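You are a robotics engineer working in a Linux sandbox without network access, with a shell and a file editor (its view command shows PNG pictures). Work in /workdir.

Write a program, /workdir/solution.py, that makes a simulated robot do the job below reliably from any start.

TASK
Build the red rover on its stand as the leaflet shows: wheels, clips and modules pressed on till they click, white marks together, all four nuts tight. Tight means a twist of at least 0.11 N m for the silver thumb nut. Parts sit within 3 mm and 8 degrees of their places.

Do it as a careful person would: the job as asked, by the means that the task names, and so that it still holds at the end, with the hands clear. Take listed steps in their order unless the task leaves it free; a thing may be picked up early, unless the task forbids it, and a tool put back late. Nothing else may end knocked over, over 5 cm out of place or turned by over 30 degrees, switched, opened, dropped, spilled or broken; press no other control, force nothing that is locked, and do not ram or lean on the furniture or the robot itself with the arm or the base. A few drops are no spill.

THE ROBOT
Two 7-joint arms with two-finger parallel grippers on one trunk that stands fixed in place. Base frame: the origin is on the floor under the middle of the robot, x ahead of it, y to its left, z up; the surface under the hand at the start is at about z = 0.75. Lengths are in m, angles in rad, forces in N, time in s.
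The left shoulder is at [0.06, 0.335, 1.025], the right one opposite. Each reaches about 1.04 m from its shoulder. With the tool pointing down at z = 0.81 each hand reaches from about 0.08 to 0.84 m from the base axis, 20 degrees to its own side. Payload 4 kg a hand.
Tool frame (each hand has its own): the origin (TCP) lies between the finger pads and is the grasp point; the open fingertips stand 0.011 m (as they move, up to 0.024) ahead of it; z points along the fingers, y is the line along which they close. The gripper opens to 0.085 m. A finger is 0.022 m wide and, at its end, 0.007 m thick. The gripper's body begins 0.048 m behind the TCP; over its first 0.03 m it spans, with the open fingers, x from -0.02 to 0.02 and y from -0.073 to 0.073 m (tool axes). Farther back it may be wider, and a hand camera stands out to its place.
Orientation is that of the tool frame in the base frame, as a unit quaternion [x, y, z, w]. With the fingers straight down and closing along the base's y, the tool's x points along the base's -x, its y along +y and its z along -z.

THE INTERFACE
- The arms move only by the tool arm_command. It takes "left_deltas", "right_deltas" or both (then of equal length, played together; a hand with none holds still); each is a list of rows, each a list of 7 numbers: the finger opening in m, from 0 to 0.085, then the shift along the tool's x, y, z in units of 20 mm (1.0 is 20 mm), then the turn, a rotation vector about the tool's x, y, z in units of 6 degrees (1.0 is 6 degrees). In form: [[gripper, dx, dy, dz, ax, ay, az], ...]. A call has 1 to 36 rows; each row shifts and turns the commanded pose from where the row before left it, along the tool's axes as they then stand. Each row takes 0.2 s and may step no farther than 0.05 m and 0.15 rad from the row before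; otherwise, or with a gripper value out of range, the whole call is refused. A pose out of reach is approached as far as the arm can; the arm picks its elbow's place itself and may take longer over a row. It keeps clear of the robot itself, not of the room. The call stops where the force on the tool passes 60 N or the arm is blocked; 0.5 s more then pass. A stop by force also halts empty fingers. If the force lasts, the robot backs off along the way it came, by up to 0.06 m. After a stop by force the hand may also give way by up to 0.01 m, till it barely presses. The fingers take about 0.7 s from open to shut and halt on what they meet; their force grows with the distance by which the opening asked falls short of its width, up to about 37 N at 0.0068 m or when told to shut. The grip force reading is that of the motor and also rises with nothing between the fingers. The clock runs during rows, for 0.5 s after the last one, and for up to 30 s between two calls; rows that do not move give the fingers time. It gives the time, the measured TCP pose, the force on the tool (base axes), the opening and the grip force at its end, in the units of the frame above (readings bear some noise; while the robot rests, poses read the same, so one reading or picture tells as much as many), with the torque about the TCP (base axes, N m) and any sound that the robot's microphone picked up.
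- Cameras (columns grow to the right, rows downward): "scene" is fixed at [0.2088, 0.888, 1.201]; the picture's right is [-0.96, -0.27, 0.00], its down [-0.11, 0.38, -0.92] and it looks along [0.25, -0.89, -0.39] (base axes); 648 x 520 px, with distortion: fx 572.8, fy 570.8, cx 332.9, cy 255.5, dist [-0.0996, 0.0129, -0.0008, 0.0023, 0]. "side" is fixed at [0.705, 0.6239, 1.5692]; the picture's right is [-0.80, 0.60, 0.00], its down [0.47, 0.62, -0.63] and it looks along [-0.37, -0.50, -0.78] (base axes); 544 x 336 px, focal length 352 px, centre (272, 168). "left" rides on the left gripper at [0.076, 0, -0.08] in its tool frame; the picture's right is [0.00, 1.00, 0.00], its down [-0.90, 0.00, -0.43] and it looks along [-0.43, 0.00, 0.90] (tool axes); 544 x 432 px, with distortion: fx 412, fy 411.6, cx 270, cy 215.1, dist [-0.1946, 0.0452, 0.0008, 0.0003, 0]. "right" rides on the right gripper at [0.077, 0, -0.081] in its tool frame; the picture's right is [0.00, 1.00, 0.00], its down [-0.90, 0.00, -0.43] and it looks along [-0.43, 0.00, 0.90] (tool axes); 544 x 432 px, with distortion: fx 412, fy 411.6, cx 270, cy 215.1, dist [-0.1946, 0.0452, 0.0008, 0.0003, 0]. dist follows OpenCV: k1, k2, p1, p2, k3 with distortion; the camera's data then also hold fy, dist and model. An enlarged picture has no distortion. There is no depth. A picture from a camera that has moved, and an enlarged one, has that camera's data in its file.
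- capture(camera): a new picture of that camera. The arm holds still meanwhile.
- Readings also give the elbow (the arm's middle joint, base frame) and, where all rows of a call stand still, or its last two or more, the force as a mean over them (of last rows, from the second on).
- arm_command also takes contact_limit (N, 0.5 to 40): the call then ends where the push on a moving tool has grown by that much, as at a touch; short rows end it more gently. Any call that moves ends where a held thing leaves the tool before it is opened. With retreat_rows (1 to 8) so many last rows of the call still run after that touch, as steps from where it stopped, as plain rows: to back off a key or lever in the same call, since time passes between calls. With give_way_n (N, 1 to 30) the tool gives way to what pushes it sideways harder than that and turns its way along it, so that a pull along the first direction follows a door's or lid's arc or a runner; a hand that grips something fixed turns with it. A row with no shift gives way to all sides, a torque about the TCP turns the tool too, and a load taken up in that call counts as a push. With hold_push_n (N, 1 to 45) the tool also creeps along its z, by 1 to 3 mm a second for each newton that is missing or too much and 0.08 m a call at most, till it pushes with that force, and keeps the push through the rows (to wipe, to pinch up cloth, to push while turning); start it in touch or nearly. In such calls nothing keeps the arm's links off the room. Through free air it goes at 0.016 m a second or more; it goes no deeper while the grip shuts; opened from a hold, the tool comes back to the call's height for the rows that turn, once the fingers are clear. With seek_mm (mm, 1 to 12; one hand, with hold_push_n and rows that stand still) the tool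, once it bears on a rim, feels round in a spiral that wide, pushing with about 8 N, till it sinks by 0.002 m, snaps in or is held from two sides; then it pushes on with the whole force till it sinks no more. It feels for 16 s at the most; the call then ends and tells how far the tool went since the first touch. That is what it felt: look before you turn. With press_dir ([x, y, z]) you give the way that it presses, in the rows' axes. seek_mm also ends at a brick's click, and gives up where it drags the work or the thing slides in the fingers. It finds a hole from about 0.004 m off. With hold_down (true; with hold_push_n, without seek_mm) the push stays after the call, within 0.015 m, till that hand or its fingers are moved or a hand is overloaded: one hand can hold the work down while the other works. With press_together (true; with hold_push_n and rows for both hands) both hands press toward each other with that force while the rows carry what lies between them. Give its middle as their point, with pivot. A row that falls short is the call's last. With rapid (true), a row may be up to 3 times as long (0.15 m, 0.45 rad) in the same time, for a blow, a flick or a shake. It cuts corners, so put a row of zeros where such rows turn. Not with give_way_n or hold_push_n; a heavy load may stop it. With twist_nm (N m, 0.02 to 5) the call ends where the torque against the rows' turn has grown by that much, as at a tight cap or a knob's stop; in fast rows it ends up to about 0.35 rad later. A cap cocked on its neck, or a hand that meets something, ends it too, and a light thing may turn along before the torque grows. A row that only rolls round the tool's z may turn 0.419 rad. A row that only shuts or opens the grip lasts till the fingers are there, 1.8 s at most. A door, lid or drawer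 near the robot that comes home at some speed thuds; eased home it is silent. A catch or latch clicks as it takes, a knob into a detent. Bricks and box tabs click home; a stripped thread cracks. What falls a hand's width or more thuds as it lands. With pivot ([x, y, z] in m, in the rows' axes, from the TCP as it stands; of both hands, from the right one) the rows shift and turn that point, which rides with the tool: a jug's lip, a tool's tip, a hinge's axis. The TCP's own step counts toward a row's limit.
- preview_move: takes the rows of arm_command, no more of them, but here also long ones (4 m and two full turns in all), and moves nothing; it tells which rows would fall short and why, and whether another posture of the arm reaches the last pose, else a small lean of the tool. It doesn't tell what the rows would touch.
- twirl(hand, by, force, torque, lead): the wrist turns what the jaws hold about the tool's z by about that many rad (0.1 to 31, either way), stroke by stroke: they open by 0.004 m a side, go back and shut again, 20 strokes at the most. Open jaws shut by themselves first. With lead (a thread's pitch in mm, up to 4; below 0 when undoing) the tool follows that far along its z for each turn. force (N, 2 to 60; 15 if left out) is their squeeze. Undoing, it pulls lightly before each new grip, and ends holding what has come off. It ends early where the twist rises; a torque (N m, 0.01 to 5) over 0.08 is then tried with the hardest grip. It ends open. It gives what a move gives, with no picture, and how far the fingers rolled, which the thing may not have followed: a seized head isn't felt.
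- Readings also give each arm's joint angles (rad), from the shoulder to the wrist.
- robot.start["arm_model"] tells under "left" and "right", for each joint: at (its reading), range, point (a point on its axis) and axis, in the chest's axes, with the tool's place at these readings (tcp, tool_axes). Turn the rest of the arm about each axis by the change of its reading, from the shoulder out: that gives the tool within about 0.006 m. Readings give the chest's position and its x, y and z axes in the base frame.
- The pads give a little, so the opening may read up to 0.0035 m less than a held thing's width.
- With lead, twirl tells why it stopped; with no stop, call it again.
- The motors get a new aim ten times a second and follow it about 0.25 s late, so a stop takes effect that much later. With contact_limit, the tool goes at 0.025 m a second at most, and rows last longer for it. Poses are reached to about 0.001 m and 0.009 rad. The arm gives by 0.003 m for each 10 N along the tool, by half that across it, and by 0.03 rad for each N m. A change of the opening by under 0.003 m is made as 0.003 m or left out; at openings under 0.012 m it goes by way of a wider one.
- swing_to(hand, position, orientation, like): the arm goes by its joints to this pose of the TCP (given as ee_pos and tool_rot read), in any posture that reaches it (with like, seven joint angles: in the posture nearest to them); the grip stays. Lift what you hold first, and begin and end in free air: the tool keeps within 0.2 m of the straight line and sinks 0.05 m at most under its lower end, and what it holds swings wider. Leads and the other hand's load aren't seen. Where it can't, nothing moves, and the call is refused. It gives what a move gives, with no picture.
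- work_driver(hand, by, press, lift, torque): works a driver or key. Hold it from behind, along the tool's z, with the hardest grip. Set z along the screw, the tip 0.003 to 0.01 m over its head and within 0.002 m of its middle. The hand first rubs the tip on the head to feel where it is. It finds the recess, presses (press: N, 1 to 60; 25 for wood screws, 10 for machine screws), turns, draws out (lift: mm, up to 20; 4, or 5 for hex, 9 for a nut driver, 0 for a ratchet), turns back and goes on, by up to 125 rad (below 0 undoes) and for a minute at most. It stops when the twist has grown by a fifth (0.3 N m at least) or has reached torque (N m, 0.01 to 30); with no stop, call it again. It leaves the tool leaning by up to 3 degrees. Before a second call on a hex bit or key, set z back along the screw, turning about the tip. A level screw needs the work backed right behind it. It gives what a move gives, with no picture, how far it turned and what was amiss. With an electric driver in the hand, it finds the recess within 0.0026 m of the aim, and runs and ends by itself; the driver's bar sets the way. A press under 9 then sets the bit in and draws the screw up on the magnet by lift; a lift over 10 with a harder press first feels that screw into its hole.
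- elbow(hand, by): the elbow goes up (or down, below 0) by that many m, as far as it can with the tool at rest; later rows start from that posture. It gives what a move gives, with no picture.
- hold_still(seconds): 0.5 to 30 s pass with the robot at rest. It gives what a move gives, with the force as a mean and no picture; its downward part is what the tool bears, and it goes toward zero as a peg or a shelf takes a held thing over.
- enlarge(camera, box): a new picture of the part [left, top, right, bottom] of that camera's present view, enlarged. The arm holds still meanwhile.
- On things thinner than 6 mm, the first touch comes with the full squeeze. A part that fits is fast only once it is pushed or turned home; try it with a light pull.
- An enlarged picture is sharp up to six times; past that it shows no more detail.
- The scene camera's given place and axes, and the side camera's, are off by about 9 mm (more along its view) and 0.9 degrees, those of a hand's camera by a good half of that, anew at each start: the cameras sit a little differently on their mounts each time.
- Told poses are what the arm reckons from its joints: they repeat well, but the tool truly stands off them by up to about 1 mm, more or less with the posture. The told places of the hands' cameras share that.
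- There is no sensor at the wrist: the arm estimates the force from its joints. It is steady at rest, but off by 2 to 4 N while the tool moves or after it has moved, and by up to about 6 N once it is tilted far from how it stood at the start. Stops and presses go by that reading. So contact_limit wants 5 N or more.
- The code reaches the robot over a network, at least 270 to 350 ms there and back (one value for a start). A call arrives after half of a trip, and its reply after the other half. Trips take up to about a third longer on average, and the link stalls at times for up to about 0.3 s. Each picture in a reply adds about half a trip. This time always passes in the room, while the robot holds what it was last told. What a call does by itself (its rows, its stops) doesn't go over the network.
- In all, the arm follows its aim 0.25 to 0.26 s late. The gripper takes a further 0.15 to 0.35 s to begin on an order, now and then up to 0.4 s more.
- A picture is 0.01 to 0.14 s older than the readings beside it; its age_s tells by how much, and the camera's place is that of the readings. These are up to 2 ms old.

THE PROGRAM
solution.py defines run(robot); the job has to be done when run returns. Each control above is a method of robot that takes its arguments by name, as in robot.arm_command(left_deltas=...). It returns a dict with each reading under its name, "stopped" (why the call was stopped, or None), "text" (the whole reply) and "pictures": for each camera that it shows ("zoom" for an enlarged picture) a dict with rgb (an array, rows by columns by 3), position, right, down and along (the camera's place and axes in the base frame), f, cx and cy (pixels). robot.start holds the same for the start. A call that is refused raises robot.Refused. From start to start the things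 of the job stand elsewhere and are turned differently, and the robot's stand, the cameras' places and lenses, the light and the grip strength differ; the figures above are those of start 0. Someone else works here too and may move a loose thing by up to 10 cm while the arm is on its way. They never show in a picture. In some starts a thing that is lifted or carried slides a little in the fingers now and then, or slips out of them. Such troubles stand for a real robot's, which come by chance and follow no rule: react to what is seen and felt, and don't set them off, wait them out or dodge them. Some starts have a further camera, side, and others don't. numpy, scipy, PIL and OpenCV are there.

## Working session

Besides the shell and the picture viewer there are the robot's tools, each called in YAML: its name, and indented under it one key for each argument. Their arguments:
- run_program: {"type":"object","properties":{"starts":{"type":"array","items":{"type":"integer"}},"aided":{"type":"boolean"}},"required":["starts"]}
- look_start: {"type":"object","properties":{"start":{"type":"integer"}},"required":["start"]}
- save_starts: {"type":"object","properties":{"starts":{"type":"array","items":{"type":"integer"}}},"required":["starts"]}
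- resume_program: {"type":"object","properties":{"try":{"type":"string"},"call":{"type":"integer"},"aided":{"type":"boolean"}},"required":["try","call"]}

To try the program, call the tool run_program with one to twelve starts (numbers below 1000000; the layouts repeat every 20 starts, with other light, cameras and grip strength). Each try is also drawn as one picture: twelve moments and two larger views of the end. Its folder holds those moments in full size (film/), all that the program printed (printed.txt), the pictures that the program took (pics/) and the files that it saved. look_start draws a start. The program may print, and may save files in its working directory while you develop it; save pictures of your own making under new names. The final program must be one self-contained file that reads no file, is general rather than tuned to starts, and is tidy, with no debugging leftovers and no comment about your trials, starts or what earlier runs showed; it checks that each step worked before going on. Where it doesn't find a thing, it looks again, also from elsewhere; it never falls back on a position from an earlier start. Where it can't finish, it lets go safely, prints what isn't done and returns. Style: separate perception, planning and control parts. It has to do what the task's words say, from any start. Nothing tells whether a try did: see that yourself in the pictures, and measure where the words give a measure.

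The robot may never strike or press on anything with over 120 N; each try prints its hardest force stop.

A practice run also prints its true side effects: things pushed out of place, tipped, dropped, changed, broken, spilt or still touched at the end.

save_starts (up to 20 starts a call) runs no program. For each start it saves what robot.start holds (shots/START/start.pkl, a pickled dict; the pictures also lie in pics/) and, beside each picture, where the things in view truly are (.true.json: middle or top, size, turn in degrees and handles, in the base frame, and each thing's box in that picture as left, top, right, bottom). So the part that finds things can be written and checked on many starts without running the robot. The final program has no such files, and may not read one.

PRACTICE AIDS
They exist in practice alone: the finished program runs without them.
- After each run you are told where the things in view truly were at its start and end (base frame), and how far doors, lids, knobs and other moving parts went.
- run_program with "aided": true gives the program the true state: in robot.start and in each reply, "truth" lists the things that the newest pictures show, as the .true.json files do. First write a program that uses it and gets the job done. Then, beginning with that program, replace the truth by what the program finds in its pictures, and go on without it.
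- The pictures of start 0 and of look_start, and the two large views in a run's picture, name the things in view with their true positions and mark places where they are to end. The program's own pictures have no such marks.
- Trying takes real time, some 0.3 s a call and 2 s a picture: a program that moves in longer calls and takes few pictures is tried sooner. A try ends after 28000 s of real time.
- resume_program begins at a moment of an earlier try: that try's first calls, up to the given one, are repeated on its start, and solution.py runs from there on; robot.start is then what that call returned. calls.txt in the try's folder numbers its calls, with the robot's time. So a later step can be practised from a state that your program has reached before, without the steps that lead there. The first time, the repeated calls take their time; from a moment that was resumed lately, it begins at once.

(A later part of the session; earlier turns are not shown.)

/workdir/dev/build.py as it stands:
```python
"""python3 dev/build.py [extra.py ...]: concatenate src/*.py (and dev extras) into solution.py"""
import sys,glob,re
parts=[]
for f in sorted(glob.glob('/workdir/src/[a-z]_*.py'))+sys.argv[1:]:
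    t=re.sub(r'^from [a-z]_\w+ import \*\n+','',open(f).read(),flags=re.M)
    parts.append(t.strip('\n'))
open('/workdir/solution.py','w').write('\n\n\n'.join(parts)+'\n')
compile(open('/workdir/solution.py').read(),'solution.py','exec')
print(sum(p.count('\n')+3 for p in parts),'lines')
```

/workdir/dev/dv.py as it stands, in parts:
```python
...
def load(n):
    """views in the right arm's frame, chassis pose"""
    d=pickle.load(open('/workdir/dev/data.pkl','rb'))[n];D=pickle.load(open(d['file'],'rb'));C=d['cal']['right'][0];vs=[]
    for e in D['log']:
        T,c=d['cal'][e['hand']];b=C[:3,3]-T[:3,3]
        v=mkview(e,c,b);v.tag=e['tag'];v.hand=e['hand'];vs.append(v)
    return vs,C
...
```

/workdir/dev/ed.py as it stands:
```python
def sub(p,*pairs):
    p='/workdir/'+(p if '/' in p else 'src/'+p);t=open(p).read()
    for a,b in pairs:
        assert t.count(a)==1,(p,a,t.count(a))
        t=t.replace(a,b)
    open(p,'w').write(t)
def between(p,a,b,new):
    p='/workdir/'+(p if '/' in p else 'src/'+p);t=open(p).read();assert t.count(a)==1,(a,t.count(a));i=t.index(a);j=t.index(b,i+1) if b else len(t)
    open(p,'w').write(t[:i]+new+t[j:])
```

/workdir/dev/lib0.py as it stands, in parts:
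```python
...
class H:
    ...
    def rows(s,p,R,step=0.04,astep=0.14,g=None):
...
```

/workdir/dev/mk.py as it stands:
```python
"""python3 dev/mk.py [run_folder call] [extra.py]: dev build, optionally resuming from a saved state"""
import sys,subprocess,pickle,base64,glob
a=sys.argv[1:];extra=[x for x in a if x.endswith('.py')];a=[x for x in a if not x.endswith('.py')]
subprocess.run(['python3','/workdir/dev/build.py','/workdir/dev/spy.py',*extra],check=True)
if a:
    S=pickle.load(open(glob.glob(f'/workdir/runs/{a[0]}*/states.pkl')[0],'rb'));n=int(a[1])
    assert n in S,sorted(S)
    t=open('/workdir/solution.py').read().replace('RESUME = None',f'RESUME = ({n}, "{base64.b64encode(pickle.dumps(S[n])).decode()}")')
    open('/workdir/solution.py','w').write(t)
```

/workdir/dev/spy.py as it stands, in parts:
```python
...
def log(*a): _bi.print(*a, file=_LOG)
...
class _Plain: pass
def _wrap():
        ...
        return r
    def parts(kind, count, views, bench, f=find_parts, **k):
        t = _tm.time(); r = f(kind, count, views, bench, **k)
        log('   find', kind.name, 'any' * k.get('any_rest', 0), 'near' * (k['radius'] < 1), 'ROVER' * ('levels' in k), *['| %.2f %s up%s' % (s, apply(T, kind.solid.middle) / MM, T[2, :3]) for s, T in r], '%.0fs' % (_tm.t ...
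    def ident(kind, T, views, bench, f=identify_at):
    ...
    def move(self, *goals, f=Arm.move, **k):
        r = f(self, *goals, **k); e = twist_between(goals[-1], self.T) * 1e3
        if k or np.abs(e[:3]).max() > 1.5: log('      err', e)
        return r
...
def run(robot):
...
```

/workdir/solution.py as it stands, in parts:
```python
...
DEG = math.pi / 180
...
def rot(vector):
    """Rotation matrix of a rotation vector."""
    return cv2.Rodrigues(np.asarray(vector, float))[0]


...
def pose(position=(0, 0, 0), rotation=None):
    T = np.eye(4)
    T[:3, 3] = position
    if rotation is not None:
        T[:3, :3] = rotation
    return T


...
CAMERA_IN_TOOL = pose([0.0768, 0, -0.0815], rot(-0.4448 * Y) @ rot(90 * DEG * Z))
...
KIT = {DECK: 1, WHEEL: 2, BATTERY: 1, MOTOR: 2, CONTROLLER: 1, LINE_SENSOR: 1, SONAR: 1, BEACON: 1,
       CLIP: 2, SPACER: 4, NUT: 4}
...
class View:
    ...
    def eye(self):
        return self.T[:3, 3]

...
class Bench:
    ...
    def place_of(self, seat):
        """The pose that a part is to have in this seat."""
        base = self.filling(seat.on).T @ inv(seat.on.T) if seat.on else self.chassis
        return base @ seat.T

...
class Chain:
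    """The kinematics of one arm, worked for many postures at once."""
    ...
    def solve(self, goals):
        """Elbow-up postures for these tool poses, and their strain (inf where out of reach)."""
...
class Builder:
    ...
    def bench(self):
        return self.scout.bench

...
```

run_program:
  starts: [100,104,105,106,107,108,109,110,112,113,118,119]

```text
start 100: the program ran to its end; ended at 186 s after 66 calls; force stops 0; side effects: none; picture: runs/025_start100/film.png
truly, at the start (base frame, m): gear motor middle [0.303, 0.011, 0.77], turned 82.0 degrees; gear motor middle [0.539, 0.11, 0.775], turned -70.0 degrees; rover battery middle [0.465, 0.185, 0.766], turned 180.0 degrees; deck spacer middle [0.505, 0.408, 0.771], turned -57.0 degrees; deck spacer middle [0.396, 0.436, 0.771], turned -84.0 degrees; deck spacer middle [0.469, 0.256, 0.776], turned 40.0 degrees; deck spacer middle [0.478, 0.294, 0.776], turned 83.0 degrees; rover deck middle [0.557, -0.402, 0.777], turned 80.0 degrees; drive wheel middle [0.384, -0.17, 0.766], turned -70.0 degrees; drive wheel middle [0.441, 0.11, 0.766], turned 32.0 degrees; motor clip middle [0.317, -0.204, 0.766], turned -105.0 degrees; motor clip middle [0.316, -0.07, 0.766], turned -104.0 degrees; silver thumb nut middle [0.635, 0.33, 0.757], turned -138.0 degrees; silver thumb nut middle [0.496, 0.359, 0.762], turned -88.0 degrees; silver thumb nut middle [0.661, 0.243, 0.757], turned 122.0 degrees; silver thumb nut middle [0.359, 0.296, 0.762], turned -14.0 degrees
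truly, at the end (base frame, m): gear motor middle [0.303, 0.011, 0.77], turned 82.0 degrees; gear motor middle [0.539, 0.11, 0.775], turned -70.0 degrees; rover battery middle [0.465, 0.185, 0.766], turned 180.0 degrees; deck spacer middle [0.505, 0.408, 0.771], turned -57.0 degrees; deck spacer middle [0.396, 0.436, 0.771], turned -84.0 degrees; deck spacer middle [0.469, 0.256, 0.776], turned 40.0 degrees; deck spacer middle [0.478, 0.294, 0.776], turned 83.0 degrees; rover deck middle [0.557, -0.402, 0.777], turned 80.0 degrees; drive wheel middle [0.384, -0.17, 0.766], turned -70.0 degrees; drive wheel middle [0.441, 0.11, 0.766], turned 32.0 degrees; motor clip middle [0.317, -0.204, 0.766], turned -105.0 degrees; motor clip middle [0.316, -0.07, 0.766], turned -104.0 degrees; silver thumb nut middle [0.635, 0.33, 0.757], turned -138.0 degrees; silver thumb nut middle [0.496, 0.359, 0.762], turned -88.0 degrees; silver thumb nut middle [0.661, 0.243, 0.757], turned 122.0 degrees; silver thumb nut middle [0.359, 0.296, 0.762], turned -14.0 degrees
CRASH , line 2435, in build
    self.scout.survey()
    ~~~~~~~~~~~~~~~~~^^
  File "solution.py", line 2148, in survey
    fits = find_parts(kind, len(missing), views, self.bench, self.centre, 1.0, any_rest) if missing else ()
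           ~~~~~~~~~~^^^^^^^^^^^^^^^^^^^^^^^^^^^^^^^^^^^^^^^^^^^^^^^^^^^^^^^^^^^^^^^^^^^
TypeError: _wrap.<locals>.parts() takes from 4 to 5 positional arguments but 7 were given

start 104: the program ran to its end; ended at 180 s after 66 calls; force stops 0; side effects: none; picture: runs/025_start104/film.png
truly, at the start (base frame, m): gear motor middle [0.487, -0.122, 0.775], turned -123.0 degrees; gear motor middle [0.437, 0.134, 0.775], turned -93.0 degrees; rover battery middle [0.321, 0.247, 0.766], turned -148.0 degrees; deck spacer middle [0.413, 0.278, 0.776], turned -13.0 degrees; deck spacer middle [0.455, 0.482, 0.771], turned -23.0 degrees; deck spacer middle [0.512, 0.429, 0.776], turned 58.0 degrees; deck spacer middle [0.605, 0.342, 0.771], turned 98.0 degrees; rover deck middle [0.433, -0.407, 0.773], turned 137.0 degrees; drive wheel middle [0.34, -0.13, 0.766], turned -90.0 degrees; drive wheel middle [0.504, 0.236, 0.766], turned -149.0 degrees; motor clip middle [0.273, -0.023, 0.766], turned 99.0 degrees; motor clip middle [0.426, 0.204, 0.761], turned 129.0 degrees; silver thumb nut middle [0.325, 0.378, 0.762], turned -165.0 degrees; silver thumb nut middle [0.28, 0.458, 0.757], turned 174.0 degrees; silver thumb nut middle [0.408, 0.418, 0.762], turned -154.0 degrees; silver thumb nut middle [0.521, 0.329, 0.762], turned -68.0 degrees
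truly, at the end (base frame, m): gear motor middle [0.487, -0.122, 0.775], turned -123.0 degrees; gear motor middle [0.437, 0.134, 0.775], turned -93.0 degrees; rover battery middle [0.321, 0.247, 0.766], turned -148.0 degrees; deck spacer middle [0.413, 0.278, 0.776], turned -13.0 degrees; deck spacer middle [0.455, 0.482, 0.771], turned -23.0 degrees; deck spacer middle [0.512, 0.429, 0.776], turned 58.0 degrees; deck spacer middle [0.605, 0.342, 0.771], turned 98.0 degrees; rover deck middle [0.433, -0.407, 0.773], turned 137.0 degrees; drive wheel middle [0.34, -0.13, 0.766], turned -90.0 degrees; drive wheel middle [0.504, 0.236, 0.766], turned -149.0 degrees; motor clip middle [0.273, -0.023, 0.766], turned 99.0 degrees; motor clip middle [0.426, 0.204, 0.761], turned 129.0 degrees; silver thumb nut middle [0.325, 0.378, 0.762], turned -165.0 degrees; silver thumb nut middle [0.28, 0.458, 0.757], turned 174.0 degrees; silver thumb nut middle [0.408, 0.418, 0.762], turned -154.0 degrees; silver thumb nut middle [0.521, 0.329, 0.762], turned -68.0 degrees
CRASH , line 2435, in build
    self.scout.survey()
    ~~~~~~~~~~~~~~~~~^^
  File "solution.py", line 2148, in survey
    fits = find_parts(kind, len(missing), views, self.bench, self.centre, 1.0, any_rest) if missing else ()
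           ~~~~~~~~~~^^^^^^^^^^^^^^^^^^^^^^^^^^^^^^^^^^^^^^^^^^^^^^^^^^^^^^^^^^^^^^^^^^^
TypeError: _wrap.<locals>.parts() takes from 4 to 5 positional arguments but 7 were given

start 105: the program ran to its end; ended at 177 s after 66 calls; force stops 0; side effects: none; picture: runs/025_start105/film.png
truly, at the start (base frame, m): gear motor middle [0.645, -0.292, 0.775], turned -90.0 degrees; gear motor middle [0.633, -0.002, 0.775], turned -30.0 degrees; rover battery middle [0.565, 0.085, 0.766], turned 180.0 degrees; deck spacer middle [0.435, 0.134, 0.776], turned -44.0 degrees; deck spacer middle [0.632, 0.251, 0.776], turned 115.0 degrees; deck spacer middle [0.56, 0.278, 0.776], turned 117.0 degrees; deck spacer middle [0.412, 0.266, 0.771], turned -137.0 degrees; rover deck middle [0.607, -0.548, 0.773], turned 21.0 degrees; drive wheel middle [0.49, -0.28, 0.766], turned -90.0 degrees; drive wheel middle [0.49, 0.02, 0.766], turned -90.0 degrees; motor clip middle [0.576, -0.377, 0.761], turned 82.0 degrees; motor clip middle [0.439, -0.22, 0.761], turned 96.0 degrees; silver thumb nut middle [0.776, 0.135, 0.757], turned -171.0 degrees; silver thumb nut middle [0.683, 0.135, 0.762], turned 115.0 degrees; silver thumb nut middle [0.624, 0.131, 0.762], turned 58.0 degrees; silver thumb nut middle [0.66, 0.305, 0.757], turned -172.0 degrees
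truly, at the end (base frame, m): gear motor middle [0.645, -0.292, 0.775], turned -90.0 degrees; gear motor middle [0.633, -0.002, 0.775], turned -30.0 degrees; rover battery middle [0.565, 0.085, 0.766], turned 180.0 degrees; deck spacer middle [0.435, 0.134, 0.776], turned -44.0 degrees; deck spacer middle [0.632, 0.251, 0.776], turned 115.0 degrees; deck spacer middle [0.56, 0.278, 0.776], turned 117.0 degrees; deck spacer middle [0.412, 0.266, 0.771], turned -137.0 degrees; rover deck middle [0.607, -0.548, 0.773], turned 21.0 degrees; drive wheel middle [0.49, -0.28, 0.766], turned -90.0 degrees; drive wheel middle [0.49, 0.02, 0.766], turned -90.0 degrees; motor clip middle [0.576, -0.377, 0.761], turned 82.0 degrees; motor clip middle [0.439, -0.22, 0.761], turned 96.0 degrees; silver thumb nut middle [0.776, 0.135, 0.757], turned -171.0 degrees; silver thumb nut middle [0.683, 0.135, 0.762], turned 115.0 degrees; silver thumb nut middle [0.624, 0.131, 0.762], turned 58.0 degrees; silver thumb nut middle [0.66, 0.305, 0.757], turned -172.0 degrees
CRASH , line 2435, in build
    self.scout.survey()
    ~~~~~~~~~~~~~~~~~^^
  File "solution.py", line 2148, in survey
    fits = find_parts(kind, len(missing), views, self.bench, self.centre, 1.0, any_rest) if missing else ()
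           ~~~~~~~~~~^^^^^^^^^^^^^^^^^^^^^^^^^^^^^^^^^^^^^^^^^^^^^^^^^^^^^^^^^^^^^^^^^^^
TypeError: _wrap.<locals>.parts() takes from 4 to 5 positional arguments but 7 were given

start 106: the program ran to its end; ended at 186 s after 66 calls; force stops 0; side effects: none; picture: runs/025_start106/film.png
truly, at the start (base frame, m): gear motor middle [0.506, -0.317, 0.775], turned 100.0 degrees; gear motor middle [0.424, 0.144, 0.775], turned 180.0 degrees; rover battery middle [0.252, 0.337, 0.761], turned 85.0 degrees; deck spacer middle [0.493, 0.321, 0.776], turned 76.0 degrees; deck spacer middle [0.303, 0.236, 0.776], turned 48.0 degrees; deck spacer middle [0.363, 0.359, 0.771], turned 51.0 degrees; deck spacer middle [0.418, 0.215, 0.776], turned 146.0 degrees; rover deck middle [0.439, -0.473, 0.776], turned 12.0 degrees; drive wheel middle [0.34, -0.23, 0.766], turned -90.0 degrees; drive wheel middle [0.319, 0.04, 0.766], turned -50.0 degrees; motor clip middle [0.252, -0.091, 0.756], turned 114.0 degrees; motor clip middle [0.497, 0.011, 0.761], turned -152.0 degrees; silver thumb nut middle [0.424, 0.278, 0.762], turned 42.0 degrees; silver thumb nut middle [0.652, 0.224, 0.757], turned -125.0 degrees; silver thumb nut middle [0.452, 0.396, 0.757], turned -125.0 degrees; silver thumb nut middle [0.561, 0.271, 0.757], turned -49.0 degrees
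truly, at the end (base frame, m): gear motor middle [0.506, -0.317, 0.775], turned 100.0 degrees; gear motor middle [0.424, 0.144, 0.775], turned 180.0 degrees; rover battery middle [0.252, 0.337, 0.761], turned 85.0 degrees; deck spacer middle [0.493, 0.321, 0.776], turned 76.0 degrees; deck spacer middle [0.303, 0.236, 0.776], turned 48.0 degrees; deck spacer middle [0.363, 0.359, 0.771], turned 51.0 degrees; deck spacer middle [0.418, 0.215, 0.776], turned 146.0 degrees; rover deck middle [0.439, -0.473, 0.776], turned 12.0 degrees; drive wheel middle [0.34, -0.23, 0.766], turned -90.0 degrees; drive wheel middle [0.319, 0.04, 0.766], turned -50.0 degrees; motor clip middle [0.252, -0.091, 0.756], turned 114.0 degrees; motor clip middle [0.497, 0.011, 0.761], turned -152.0 degrees; silver thumb nut middle [0.424, 0.278, 0.762], turned 42.0 degrees; silver thumb nut middle [0.652, 0.224, 0.757], turned -125.0 degrees; silver thumb nut middle [0.452, 0.396, 0.757], turned -125.0 degrees; silver thumb nut middle [0.561, 0.271, 0.757], turned -49.0 degrees
CRASH , line 2435, in build
    self.scout.survey()
    ~~~~~~~~~~~~~~~~~^^
  File "solution.py", line 2148, in survey
    fits = find_parts(kind, len(missing), views, self.bench, self.centre, 1.0, any_rest) if missing else ()
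           ~~~~~~~~~~^^^^^^^^^^^^^^^^^^^^^^^^^^^^^^^^^^^^^^^^^^^^^^^^^^^^^^^^^^^^^^^^^^^
TypeError: _wrap.<locals>.parts() takes from 4 to 5 positional arguments but 7 were given

start 107: the program ran to its end; ended at 171 s after 65 calls; force stops 0; side effects: none; picture: runs/025_start107/film.png
truly, at the start (base frame, m): gear motor middle [0.495, -0.291, 0.775], turned -90.0 degrees; gear motor middle [0.418, 0.073, 0.775], turned -105.0 degrees; rover battery middle [0.486, 0.116, 0.766], turned -177.0 degrees; deck spacer middle [0.281, 0.17, 0.776], turned 92.0 degrees; deck spacer middle [0.502, 0.253, 0.776], turned 151.0 degrees; deck spacer middle [0.527, 0.338, 0.771], turned 174.0 degrees; deck spacer middle [0.375, 0.202, 0.776], turned 107.0 degrees; rover deck middle [0.42, -0.526, 0.775], turned -18.0 degrees; drive wheel middle [0.34, -0.28, 0.766], turned -90.0 degrees; drive wheel middle [0.34, 0.02, 0.766], turned -90.0 degrees; motor clip middle [0.34, -0.337, 0.761], turned 170.0 degrees; motor clip middle [0.431, -0.236, 0.761], turned 88.0 degrees; silver thumb nut middle [0.424, 0.237, 0.762], turned 8.0 degrees; silver thumb nut middle [0.318, 0.185, 0.762], turned -146.0 degrees; silver thumb nut middle [0.426, 0.134, 0.762], turned 102.0 degrees; silver thumb nut middle [0.538, 0.263, 0.762], turned -105.0 degrees
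truly, at the end (base frame, m): gear motor middle [0.495, -0.291, 0.775], turned -90.0 degrees; gear motor middle [0.418, 0.073, 0.775], turned -105.0 degrees; rover battery middle [0.486, 0.116, 0.766], turned -177.0 degrees; deck spacer middle [0.281, 0.17, 0.776], turned 92.0 degrees; deck spacer middle [0.502, 0.253, 0.776], turned 151.0 degrees; deck spacer middle [0.527, 0.338, 0.771], turned 174.0 degrees; deck spacer middle [0.375, 0.202, 0.776], turned 107.0 degrees; rover deck middle [0.42, -0.526, 0.775], turned -18.0 degrees; drive wheel middle [0.34, -0.28, 0.766], turned -90.0 degrees; drive wheel middle [0.34, 0.02, 0.766], turned -90.0 degrees; motor clip middle [0.34, -0.337, 0.761], turned 170.0 degrees; motor clip middle [0.431, -0.236, 0.761], turned 88.0 degrees; silver thumb nut middle [0.424, 0.237, 0.762], turned 8.0 degrees; silver thumb nut middle [0.318, 0.185, 0.762], turned -146.0 degrees; silver thumb nut middle [0.426, 0.134, 0.762], turned 102.0 degrees; silver thumb nut middle [0.538, 0.263, 0.762], turned -105.0 degrees
CRASH , line 2435, in build
    self.scout.survey()
    ~~~~~~~~~~~~~~~~~^^
  File "solution.py", line 2148, in survey
    fits = find_parts(kind, len(missing), views, self.bench, self.centre, 1.0, any_rest) if missing else ()
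           ~~~~~~~~~~^^^^^^^^^^^^^^^^^^^^^^^^^^^^^^^^^^^^^^^^^^^^^^^^^^^^^^^^^^^^^^^^^^^
TypeError: _wrap.<locals>.parts() takes from 4 to 5 positional arguments but 7 were given

start 108: the program ran to its end; ended at 175 s after 65 calls; force stops 0; side effects: none; picture: runs/025_start108/film.png
truly, at the start (base frame, m): gear motor middle [0.614, -0.325, 0.775], turned 121.0 degrees; gear motor middle [0.61, -0.013, 0.775], turned 85.0 degrees; rover battery middle [0.535, -0.011, 0.766], turned 30.0 degrees; deck spacer middle [0.494, 0.257, 0.771], turned 127.0 degrees; deck spacer middle [0.409, 0.218, 0.776], turned 113.0 degrees; deck spacer middle [0.6, 0.168, 0.776], turned 60.0 degrees; deck spacer middle [0.387, 0.117, 0.776], turned 174.0 degrees; rover deck middle [0.507, -0.554, 0.778], turned 98.0 degrees; drive wheel middle [0.415, -0.331, 0.766], turned 105.0 degrees; drive wheel middle [0.44, -0.03, 0.766], turned -90.0 degrees; motor clip middle [0.627, -0.094, 0.761], turned -104.0 degrees; motor clip middle [0.388, 0.073, 0.761], turned -177.0 degrees; silver thumb nut middle [0.659, 0.13, 0.759], turned -172.0 degrees; silver thumb nut middle [0.361, 0.182, 0.759], turned 123.0 degrees; silver thumb nut middle [0.663, 0.092, 0.757], turned -91.0 degrees; silver thumb nut middle [0.514, 0.172, 0.762], turned 5.0 degrees
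truly, at the end (base frame, m): gear motor middle [0.614, -0.325, 0.775], turned 121.0 degrees; gear motor middle [0.61, -0.013, 0.775], turned 85.0 degrees; rover battery middle [0.535, -0.011, 0.766], turned 30.0 degrees; deck spacer middle [0.494, 0.257, 0.771], turned 127.0 degrees; deck spacer middle [0.409, 0.218, 0.776], turned 113.0 degrees; deck spacer middle [0.6, 0.168, 0.776], turned 60.0 degrees; deck spacer middle [0.387, 0.117, 0.776], turned 174.0 degrees; rover deck middle [0.507, -0.554, 0.778], turned 98.0 degrees; drive wheel middle [0.415, -0.331, 0.766], turned 105.0 degrees; drive wheel middle [0.44, -0.03, 0.766], turned -90.0 degrees; motor clip middle [0.627, -0.094, 0.761], turned -104.0 degrees; motor clip middle [0.388, 0.073, 0.761], turned -177.0 degrees; silver thumb nut middle [0.659, 0.13, 0.759], turned -172.0 degrees; silver thumb nut middle [0.361, 0.182, 0.759], turned 123.0 degrees; silver thumb nut middle [0.663, 0.092, 0.757], turned -91.0 degrees; silver thumb nut middle [0.514, 0.172, 0.762], turned 5.0 degrees
CRASH , line 2435, in build
    self.scout.survey()
    ~~~~~~~~~~~~~~~~~^^
  File "solution.py", line 2148, in survey
    fits = find_parts(kind, len(missing), views, self.bench, self.centre, 1.0, any_rest) if missing else ()
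           ~~~~~~~~~~^^^^^^^^^^^^^^^^^^^^^^^^^^^^^^^^^^^^^^^^^^^^^^^^^^^^^^^^^^^^^^^^^^^
TypeError: _wrap.<locals>.parts() takes from 4 to 5 positional arguments but 7 were given

start 109: the program ran to its end; ended at 177 s after 65 calls; force stops 0; side effects: none; picture: runs/025_start109/film.png
truly, at the start (base frame, m): gear motor middle [0.509, -0.245, 0.775], turned 119.0 degrees; gear motor middle [0.307, -0.015, 0.775], turned 127.0 degrees; rover battery middle [0.397, 0.097, 0.766], turned 2.0 degrees; deck spacer middle [0.258, 0.29, 0.771], turned -88.0 degrees; deck spacer middle [0.349, 0.14, 0.776], turned 91.0 degrees; deck spacer middle [0.475, 0.218, 0.776], turned 50.0 degrees; deck spacer middle [0.515, 0.235, 0.776], turned 121.0 degrees; rover deck middle [0.368, -0.519, 0.776], turned -92.0 degrees; drive wheel middle [0.34, -0.28, 0.766], turned -90.0 degrees; drive wheel middle [0.394, -0.007, 0.766], turned -38.0 degrees; motor clip middle [0.272, -0.232, 0.766], turned -84.0 degrees; motor clip middle [0.552, -0.038, 0.766], turned -79.0 degrees; silver thumb nut middle [0.324, 0.279, 0.762], turned -36.0 degrees; silver thumb nut middle [0.425, 0.237, 0.762], turned -78.0 degrees; silver thumb nut middle [0.424, 0.277, 0.762], turned 173.0 degrees; silver thumb nut middle [0.657, 0.196, 0.757], turned 76.0 degrees
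truly, at the end (base frame, m): gear motor middle [0.509, -0.245, 0.775], turned 119.0 degrees; gear motor middle [0.307, -0.015, 0.775], turned 127.0 degrees; rover battery middle [0.397, 0.097, 0.766], turned 2.0 degrees; deck spacer middle [0.258, 0.29, 0.771], turned -88.0 degrees; deck spacer middle [0.349, 0.14, 0.776], turned 91.0 degrees; deck spacer middle [0.475, 0.218, 0.776], turned 50.0 degrees; deck spacer middle [0.515, 0.235, 0.776], turned 121.0 degrees; rover deck middle [0.368, -0.519, 0.776], turned -92.0 degrees; drive wheel middle [0.34, -0.28, 0.766], turned -90.0 degrees; drive wheel middle [0.394, -0.007, 0.766], turned -38.0 degrees; motor clip middle [0.272, -0.232, 0.766], turned -84.0 degrees; motor clip middle [0.552, -0.038, 0.766], turned -79.0 degrees; silver thumb nut middle [0.324, 0.279, 0.762], turned -36.0 degrees; silver thumb nut middle [0.425, 0.237, 0.762], turned -78.0 degrees; silver thumb nut middle [0.424, 0.277, 0.762], turned 173.0 degrees; silver thumb nut middle [0.657, 0.196, 0.757], turned 76.0 degrees
CRASH , line 2435, in build
    self.scout.survey()
    ~~~~~~~~~~~~~~~~~^^
  File "solution.py", line 2148, in survey
    fits = find_parts(kind, len(missing), views, self.bench, self.centre, 1.0, any_rest) if missing else ()
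           ~~~~~~~~~~^^^^^^^^^^^^^^^^^^^^^^^^^^^^^^^^^^^^^^^^^^^^^^^^^^^^^^^^^^^^^^^^^^^
TypeError: _wrap.<locals>.parts() takes from 4 to 5 positional arguments but 7 were given

start 110: the program ran to its end; ended at 184 s after 66 calls; force stops 0; side effects: none; picture: runs/025_start110/film.png
truly, at the start (base frame, m): gear motor middle [0.512, -0.182, 0.775], turned -171.0 degrees; gear motor middle [0.518, 0.161, 0.775], turned 64.0 degrees; rover battery middle [0.415, 0.215, 0.766], turned 180.0 degrees; deck spacer middle [0.56, 0.326, 0.771], turned -91.0 degrees; deck spacer middle [0.336, 0.394, 0.776], turned -8.0 degrees; deck spacer middle [0.258, 0.292, 0.771], turned -87.0 degrees; deck spacer middle [0.442, 0.457, 0.771], turned 78.0 degrees; rover deck middle [0.34, -0.365, 0.779], turned 0.0 degrees; drive wheel middle [0.318, -0.119, 0.766], turned 144.0 degrees; drive wheel middle [0.34, 0.15, 0.766], turned -90.0 degrees; motor clip middle [0.35, -0.241, 0.761], turned 86.0 degrees; motor clip middle [0.531, 0.101, 0.761], turned 84.0 degrees; silver thumb nut middle [0.376, 0.455, 0.757], turned 47.0 degrees; silver thumb nut middle [0.616, 0.339, 0.757], turned 75.0 degrees; silver thumb nut middle [0.295, 0.386, 0.762], turned -67.0 degrees; silver thumb nut middle [0.539, 0.266, 0.762], turned 178.0 degrees
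truly, at the end (base frame, m): gear motor middle [0.512, -0.182, 0.775], turned -171.0 degrees; gear motor middle [0.518, 0.161, 0.775], turned 64.0 degrees; rover battery middle [0.415, 0.215, 0.766], turned 180.0 degrees; deck spacer middle [0.56, 0.326, 0.771], turned -91.0 degrees; deck spacer middle [0.336, 0.394, 0.776], turned -8.0 degrees; deck spacer middle [0.258, 0.292, 0.771], turned -87.0 degrees; deck spacer middle [0.442, 0.457, 0.771], turned 78.0 degrees; rover deck middle [0.34, -0.365, 0.779], turned 0.0 degrees; drive wheel middle [0.318, -0.119, 0.766], turned 144.0 degrees; drive wheel middle [0.34, 0.15, 0.766], turned -90.0 degrees; motor clip middle [0.35, -0.241, 0.761], turned 86.0 degrees; motor clip middle [0.531, 0.101, 0.761], turned 84.0 degrees; silver thumb nut middle [0.376, 0.455, 0.757], turned 47.0 degrees; silver thumb nut middle [0.616, 0.339, 0.757], turned 75.0 degrees; silver thumb nut middle [0.295, 0.386, 0.762], turned -67.0 degrees; silver thumb nut middle [0.539, 0.266, 0.762], turned 178.0 degrees
CRASH , line 2435, in build
    self.scout.survey()
    ~~~~~~~~~~~~~~~~~^^
  File "solution.py", line 2148, in survey
    fits = find_parts(kind, len(missing), views, self.bench, self.centre, 1.0, any_rest) if missing else ()
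           ~~~~~~~~~~^^^^^^^^^^^^^^^^^^^^^^^^^^^^^^^^^^^^^^^^^^^^^^^^^^^^^^^^^^^^^^^^^^^
TypeError: _wrap.<locals>.parts() takes from 4 to 5 positional arguments but 7 were given

start 112: the program ran to its end; ended at 188 s after 66 calls; force stops 0; side effects: none; picture: runs/025_start112/film.png
truly, at the start (base frame, m): gear motor middle [0.512, -0.203, 0.775], turned 127.0 degrees; gear motor middle [0.549, 0.03, 0.775], turned 7.0 degrees; rover battery middle [0.519, 0.108, 0.766], turned -92.0 degrees; deck spacer middle [0.496, 0.29, 0.776], turned 3.0 degrees; deck spacer middle [0.459, 0.318, 0.776], turned 21.0 degrees; deck spacer middle [0.517, 0.327, 0.776], turned -134.0 degrees; deck spacer middle [0.551, 0.188, 0.776], turned -64.0 degrees; rover deck middle [0.459, -0.496, 0.774], turned 122.0 degrees; drive wheel middle [0.39, -0.201, 0.766], turned 48.0 degrees; drive wheel middle [0.433, 0.173, 0.766], turned 100.0 degrees; motor clip middle [0.298, -0.375, 0.756], turned -23.0 degrees; motor clip middle [0.565, -0.197, 0.761], turned -22.0 degrees; silver thumb nut middle [0.67, 0.184, 0.757], turned 142.0 degrees; silver thumb nut middle [0.619, 0.323, 0.757], turned -175.0 degrees; silver thumb nut middle [0.331, 0.284, 0.762], turned -104.0 degrees; silver thumb nut middle [0.421, 0.357, 0.757], turned 77.0 degrees
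truly, at the end (base frame, m): gear motor middle [0.512, -0.203, 0.775], turned 127.0 degrees; gear motor middle [0.549, 0.03, 0.775], turned 7.0 degrees; rover battery middle [0.519, 0.108, 0.766], turned -92.0 degrees; deck spacer middle [0.496, 0.29, 0.776], turned 3.0 degrees; deck spacer middle [0.459, 0.318, 0.776], turned 21.0 degrees; deck spacer middle [0.517, 0.327, 0.776], turned -134.0 degrees; deck spacer middle [0.551, 0.188, 0.776], turned -64.0 degrees; rover deck middle [0.459, -0.496, 0.774], turned 122.0 degrees; drive wheel middle [0.39, -0.201, 0.766], turned 48.0 degrees; drive wheel middle [0.433, 0.173, 0.766], turned 100.0 degrees; motor clip middle [0.298, -0.375, 0.756], turned -23.0 degrees; motor clip middle [0.565, -0.197, 0.761], turned -22.0 degrees; silver thumb nut middle [0.67, 0.184, 0.757], turned 142.0 degrees; silver thumb nut middle [0.619, 0.323, 0.757], turned -175.0 degrees; silver thumb nut middle [0.331, 0.284, 0.762], turned -104.0 degrees; silver thumb nut middle [0.421, 0.357, 0.757], turned 77.0 degrees
CRASH , line 2435, in build
    self.scout.survey()
    ~~~~~~~~~~~~~~~~~^^
  File "solution.py", line 2148, in survey
    fits = find_parts(kind, len(missing), views, self.bench, self.centre, 1.0, any_rest) if missing else ()
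           ~~~~~~~~~~^^^^^^^^^^^^^^^^^^^^^^^^^^^^^^^^^^^^^^^^^^^^^^^^^^^^^^^^^^^^^^^^^^^
TypeError: _wrap.<locals>.parts() takes from 4 to 5 positional arguments but 7 were given

start 113: the program ran to its end; ended at 188 s after 66 calls; force stops 0; side effects: none; picture: runs/025_start113/film.png
truly, at the start (base frame, m): gear motor middle [0.495, -0.241, 0.775], turned -90.0 degrees; gear motor middle [0.499, 0.137, 0.775], turned -122.0 degrees; rover battery middle [0.412, 0.149, 0.766], turned 154.0 degrees; deck spacer middle [0.381, 0.356, 0.771], turned -171.0 degrees; deck spacer middle [0.448, 0.329, 0.776], turned 120.0 degrees; deck spacer middle [0.288, 0.396, 0.771], turned 5.0 degrees; deck spacer middle [0.281, 0.184, 0.776], turned -126.0 degrees; rover deck middle [0.347, -0.487, 0.775], turned -75.0 degrees; drive wheel middle [0.335, -0.254, 0.766], turned 180.0 degrees; drive wheel middle [0.313, 0.05, 0.766], turned -129.0 degrees; motor clip middle [0.524, 0.014, 0.761], turned -7.0 degrees; motor clip middle [0.454, 0.073, 0.761], turned -141.0 degrees; silver thumb nut middle [0.352, 0.304, 0.762], turned 156.0 degrees; silver thumb nut middle [0.491, 0.325, 0.762], turned 174.0 degrees; silver thumb nut middle [0.261, 0.277, 0.759], turned -95.0 degrees; silver thumb nut middle [0.531, 0.302, 0.762], turned -150.0 degrees
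truly, at the end (base frame, m): gear motor middle [0.495, -0.241, 0.775], turned -90.0 degrees; gear motor middle [0.499, 0.137, 0.775], turned -122.0 degrees; rover battery middle [0.412, 0.149, 0.766], turned 154.0 degrees; deck spacer middle [0.381, 0.356, 0.771], turned -171.0 degrees; deck spacer middle [0.448, 0.329, 0.776], turned 120.0 degrees; deck spacer middle [0.288, 0.396, 0.771], turned 5.0 degrees; deck spacer middle [0.281, 0.184, 0.776], turned -126.0 degrees; rover deck middle [0.347, -0.487, 0.775], turned -75.0 degrees; drive wheel middle [0.335, -0.254, 0.766], turned 180.0 degrees; drive wheel middle [0.313, 0.05, 0.766], turned -129.0 degrees; motor clip middle [0.524, 0.014, 0.761], turned -7.0 degrees; motor clip middle [0.454, 0.073, 0.761], turned -141.0 degrees; silver thumb nut middle [0.352, 0.304, 0.762], turned 156.0 degrees; silver thumb nut middle [0.491, 0.325, 0.762], turned 174.0 degrees; silver thumb nut middle [0.261, 0.277, 0.759], turned -95.0 degrees; silver thumb nut middle [0.531, 0.302, 0.762], turned -150.0 degrees
CRASH , line 2435, in build
    self.scout.survey()
    ~~~~~~~~~~~~~~~~~^^
  File "solution.py", line 2148, in survey
    fits = find_parts(kind, len(missing), views, self.bench, self.centre, 1.0, any_rest) if missing else ()
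           ~~~~~~~~~~^^^^^^^^^^^^^^^^^^^^^^^^^^^^^^^^^^^^^^^^^^^^^^^^^^^^^^^^^^^^^^^^^^^
TypeError: _wrap.<locals>.parts() takes from 4 to 5 positional arguments but 7 were given

start 118: the program ran to its end; ended at 171 s after 66 calls; force stops 0; side effects: none; picture: runs/025_start118/film.png
truly, at the start (base frame, m): gear motor middle [0.545, -0.292, 0.775], turned -90.0 degrees; gear motor middle [0.613, 0.112, 0.77], turned -91.0 degrees; rover battery middle [0.465, 0.085, 0.766], turned 180.0 degrees; deck spacer middle [0.539, 0.136, 0.776], turned -67.0 degrees; deck spacer middle [0.475, 0.309, 0.771], turned -116.0 degrees; deck spacer middle [0.528, 0.258, 0.776], turned 62.0 degrees; deck spacer middle [0.432, 0.264, 0.776], turned -76.0 degrees; rover deck middle [0.476, -0.503, 0.779], turned -97.0 degrees; drive wheel middle [0.39, -0.28, 0.766], turned -90.0 degrees; drive wheel middle [0.395, -0.011, 0.766], turned -150.0 degrees; motor clip middle [0.604, -0.053, 0.766], turned 91.0 degrees; motor clip middle [0.358, 0.066, 0.761], turned 82.0 degrees; silver thumb nut middle [0.49, 0.197, 0.762], turned 86.0 degrees; silver thumb nut middle [0.577, 0.235, 0.762], turned 162.0 degrees; silver thumb nut middle [0.667, 0.2, 0.757], turned 19.0 degrees; silver thumb nut middle [0.359, 0.25, 0.762], turned 116.0 degrees
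truly, at the end (base frame, m): gear motor middle [0.545, -0.292, 0.775], turned -90.0 degrees; gear motor middle [0.613, 0.112, 0.77], turned -91.0 degrees; rover battery middle [0.465, 0.085, 0.766], turned 180.0 degrees; deck spacer middle [0.539, 0.136, 0.776], turned -67.0 degrees; deck spacer middle [0.475, 0.309, 0.771], turned -116.0 degrees; deck spacer middle [0.528, 0.258, 0.776], turned 62.0 degrees; deck spacer middle [0.432, 0.264, 0.776], turned -76.0 degrees; rover deck middle [0.476, -0.503, 0.779], turned -97.0 degrees; drive wheel middle [0.39, -0.28, 0.766], turned -90.0 degrees; drive wheel middle [0.395, -0.011, 0.766], turned -150.0 degrees; motor clip middle [0.604, -0.053, 0.766], turned 91.0 degrees; motor clip middle [0.358, 0.066, 0.761], turned 82.0 degrees; silver thumb nut middle [0.49, 0.197, 0.762], turned 86.0 degrees; silver thumb nut middle [0.577, 0.235, 0.762], turned 162.0 degrees; silver thumb nut middle [0.667, 0.2, 0.757], turned 19.0 degrees; silver thumb nut middle [0.359, 0.25, 0.762], turned 116.0 degrees
CRASH , line 2435, in build
    self.scout.survey()
    ~~~~~~~~~~~~~~~~~^^
  File "solution.py", line 2148, in survey
    fits = find_parts(kind, len(missing), views, self.bench, self.centre, 1.0, any_rest) if missing else ()
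           ~~~~~~~~~~^^^^^^^^^^^^^^^^^^^^^^^^^^^^^^^^^^^^^^^^^^^^^^^^^^^^^^^^^^^^^^^^^^^
TypeError: _wrap.<locals>.parts() takes from 4 to 5 positional arguments but 7 were given

start 119: the program ran to its end; ended at 188 s after 66 calls; force stops 0; side effects: none; picture: runs/025_start119/film.png
truly, at the start (base frame, m): gear motor middle [0.495, -0.192, 0.775], turned -90.0 degrees; gear motor middle [0.506, 0.123, 0.775], turned 156.0 degrees; rover battery middle [0.464, 0.199, 0.766], turned 81.0 degrees; deck spacer middle [0.459, 0.327, 0.776], turned -139.0 degrees; deck spacer middle [0.41, 0.231, 0.776], turned -161.0 degrees; deck spacer middle [0.258, 0.388, 0.771], turned -24.0 degrees; deck spacer middle [0.418, 0.284, 0.776], turned 29.0 degrees; rover deck middle [0.483, -0.415, 0.777], turned -144.0 degrees; drive wheel middle [0.327, -0.165, 0.766], turned 18.0 degrees; drive wheel middle [0.337, 0.085, 0.766], turned 168.0 degrees; motor clip middle [0.553, -0.039, 0.766], turned 119.0 degrees; motor clip middle [0.53, 0.181, 0.761], turned -72.0 degrees; silver thumb nut middle [0.409, 0.376, 0.762], turned -127.0 degrees; silver thumb nut middle [0.367, 0.231, 0.762], turned -66.0 degrees; silver thumb nut middle [0.344, 0.354, 0.762], turned 108.0 degrees; silver thumb nut middle [0.62, 0.228, 0.757], turned 162.0 degrees
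truly, at the end (base frame, m): gear motor middle [0.495, -0.192, 0.775], turned -90.0 degrees; gear motor middle [0.506, 0.123, 0.775], turned 156.0 degrees; rover battery middle [0.464, 0.199, 0.766], turned 81.0 degrees; deck spacer middle [0.459, 0.327, 0.776], turned -139.0 degrees; deck spacer middle [0.41, 0.231, 0.776], turned -161.0 degrees; deck spacer middle [0.258, 0.388, 0.771], turned -24.0 degrees; deck spacer middle [0.418, 0.284, 0.776], turned 29.0 degrees; rover deck middle [0.483, -0.415, 0.777], turned -144.0 degrees; drive wheel middle [0.327, -0.165, 0.766], turned 18.0 degrees; drive wheel middle [0.337, 0.085, 0.766], turned 168.0 degrees; motor clip middle [0.553, -0.039, 0.766], turned 119.0 degrees; motor clip middle [0.53, 0.181, 0.761], turned -72.0 degrees; silver thumb nut middle [0.409, 0.376, 0.762], turned -127.0 degrees; silver thumb nut middle [0.367, 0.231, 0.762], turned -66.0 degrees; silver thumb nut middle [0.344, 0.354, 0.762], turned 108.0 degrees; silver thumb nut middle [0.62, 0.228, 0.757], turned 162.0 degrees
CRASH , line 2435, in build
    self.scout.survey()
    ~~~~~~~~~~~~~~~~~^^
  File "solution.py", line 2148, in survey
    fits = find_parts(kind, len(missing), views, self.bench, self.centre, 1.0, any_rest) if missing else ()
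           ~~~~~~~~~~^^^^^^^^^^^^^^^^^^^^^^^^^^^^^^^^^^^^^^^^^^^^^^^^^^^^^^^^^^^^^^^^^^^
TypeError: _wrap.<locals>.parts() takes from 4 to 5 positional arguments but 7 were given
```

```bash
cd /workdir/dev && export OMP_NUM_THREADS=1 && python3 - <<'EOF'
from ed import *
sub('dev/spy.py',("""    def parts(kind, count, views, bench, f=find_parts, **k):
        t = _tm.time(); r = f(kind, count, views, bench, **k)
        log('   find', kind.name, 'any' * k.get('any_rest', 0), 'near' * (k['radius'] < 1), 'ROVER' * ('levels' in k),""","""    def parts(kind, count, views, bench, centre, radius, any_rest=False, levels=(None,), f=find_parts):
        t = _tm.time(); r = f(kind, count, views, bench, centre, radius, any_rest, levels)
        log('   find', kind.name, 'any' * any_rest, 'near' * (radius < 1), 'ROVER' * (len(levels) > 1),"""))
EOF
cat > smoke.py <<'EOF'
"""runs the built solution.py against a kinematic fake robot with stubbed perception (catches crashes only)"""
import sys,os,pickle;sys.path[:0]=['/workdir'];os.makedirs('/tmp/smoke',exist_ok=True);os.chdir('/tmp/smoke')
import solution as S
from solution import *
n=int(sys.argv[1]);rng=np.random.default_rng(n);TROUBLE=float(sys.argv[2]) if len(sys.argv)>2 else 0
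st=pickle.load(open(f'/workdir/shots/{n%20}/start.pkl','rb'));F=pickle.load(open(f'/workdir/dev/seen{n}.pkl','rb'))
kinds=[k for k,c in KIT.items() for _ in range(c)]
class Robot:
    class Refused(Exception): pass
    def __init__(s):
        s.start=st;s.r={k:v for k,v in st.items()};s.r['clock']=0
        s.ch={h:Chain(st['arm_model'][h],pose(st['chest position'],np.transpose(st['chest axes']))) for h in('left','right')}
    def T(s,h): return pose(s.r[h+'_ee_pos'],Rotation.from_quat(s.r[h+'_tool_rot']).as_matrix())
    def set(s,h,T): s.r.update({h+'_ee_pos':T[:3,3].copy(),h+'_tool_rot':Rotation.from_matrix(T[:3,:3]).as_quat(),h+'_joint angles':s.ch[h].solve(T)[0][0]})
    def out(s,text='',stopped=None): s.r['clock']+=1;return dict(s.r,text=text,stopped=stopped)
    def arm_command(s,left_deltas=None,right_deltas=None,hold_push_n=0,**k):
        h='left' if left_deltas else 'right';T=s.T(h);rows=left_deltas or right_deltas
        for r in rows: T=T@pose(np.array(r[1:4])*.02,rot(np.array(r[4:])*6*DEG))
        s.set(h,T);w=s.r[h+'_grip_width'];o=rows[-1][0]
        s.r[h+'_grip_width']=o if o>0 else (W[0] if W[0] and 0<w<.084 else w if w<.08 and W[1]==h else 0)
        if o==0 and W[0] and 0<w<.084: W[:]=0,h
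        elif o>0 and W[1]==h: W[1]=None
        return s.out('heard: snap' if hold_push_n>20 and not k.get('hold_down') and rng.random()>3*TROUBLE else '')
    def swing_to(s,hand,position,orientation,like):
        s.set(hand,pose(position,Rotation.from_quat(orientation).as_matrix()))
        if W[1]==hand and rng.random()<TROUBLE/5: s.r[hand+'_grip_width']=0;W[1]=None
        return s.out()
    def hold_still(s,seconds): return s.out()
    def twirl(s,hand,**k): return s.out('fingers rolled: 31','torque asked')
    def capture(s,camera):
        C=s.T(camera)@CAMERA_IN_TOOL
        return dict(text='',stopped=None,pictures={camera:dict(st['pictures'][camera],position=C[:3,3],right=C[:3,0],down=C[:3,1],along=C[:3,2])})
W=[0,None]
def pick(self,arm,move,f=Builder.pick): W[0]=move.width;r=f(self,arm,move);W[0]=0;return r
Builder.pick=pick
S.fit_pose=lambda solid,T,*a,**k:T
S.support=lambda *a,**k:(0.7,1)
S.find_chassis=lambda v,m:(.7,F[-1]);S.rough_mount=lambda p:np.eye(4);S.calibrate=lambda v,p,T,c:(T,c);S.find_leaflet=lambda v,b:(.7,F[-2])
def fp(kind,count,views,bench,centre,radius,any_rest=False,levels=(None,)):
    free=[T for k,T in zip(kinds,F) if k is kind and not any(p.T is not None and np.allclose(p.T,T) for p in bench.parts)]
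    return [(.7,T) for T in free[:count]]
S.find_parts=fp
S.seen_in_seat=(lambda f:lambda seat,views,bench,others,raised=0.:(0.3,bench.place_of(seat)))(0)
S.run(Robot())
EOF
python3 mk.py e2.py 2>&1 | tail -1; (timeout 500 python3 smoke.py 9 0.1 2>&1 | tail -30); tail -3 /tmp/smoke/log.txt
```

```text
2765 lines
Trying again: the motor has left the fingers.
Trying again: the clip has left the fingers.
Trying again: the beacon has left the fingers.
The rover is built.
696 swing R t576 p[ 300. -550. 1100.] F[-0.1  0.1 -0.2] w85.0 g0   
## The rover is built.
real 54 s, cpu 51 s, rss 228
```

```bash
cd /workdir/dev && export OMP_NUM_THREADS=1 && grep -c "FIT" /tmp/smoke/log.txt; grep "close\|FIT clip\|FIT wheel" /tmp/smoke/log.txt | head -20; (timeout 500 python3 smoke.py 21 0.3 2>&1 | tail -30); cd .. && python3 dev/mk.py dev/e2.py
```

```text
20
   close motor 3 0.70 [306.2 -14.9 774.3] up [-0.  0.  1.] 3s
   FIT clip True missing -1.0 off [ 0.  0. -1.]
   close clip 3 0.70 [ 285.1 -241.5  768.8] up [0. 0. 1.] 1s
   FIT clip True missing -1.0 off [ 0.  0. -1.]
   FIT wheel True missing -1.0 off [ 0. -1.  0.]
   FIT wheel True missing -1.0 off [-0.  1. -0.]
   close beacon 3 0.70 [ 466.6 -345.8  764.8] up [ 1. -0.  0.] 1s
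Trying again: the clip has left the fingers.
Trying again: the wheel would not go in.
Trying again: the wheel has left the fingers.
Trying again: the line sensor has left the fingers.
Trying again: the line sensor has left the fingers.
Trying again: the line sensor has left the fingers.
Trying again: the line sensor did not click.
Trying again: the line sensor did not click.
Trying again: the line sensor did not click.
Trying again: the spacer has left the fingers.
Trying again: the spacer has left the fingers.
Trying again: the nut has left the fingers.
Trying again: the beacon did not click.
Trying again: the beacon has left the fingers.
The rover is built.
2765 lines
```

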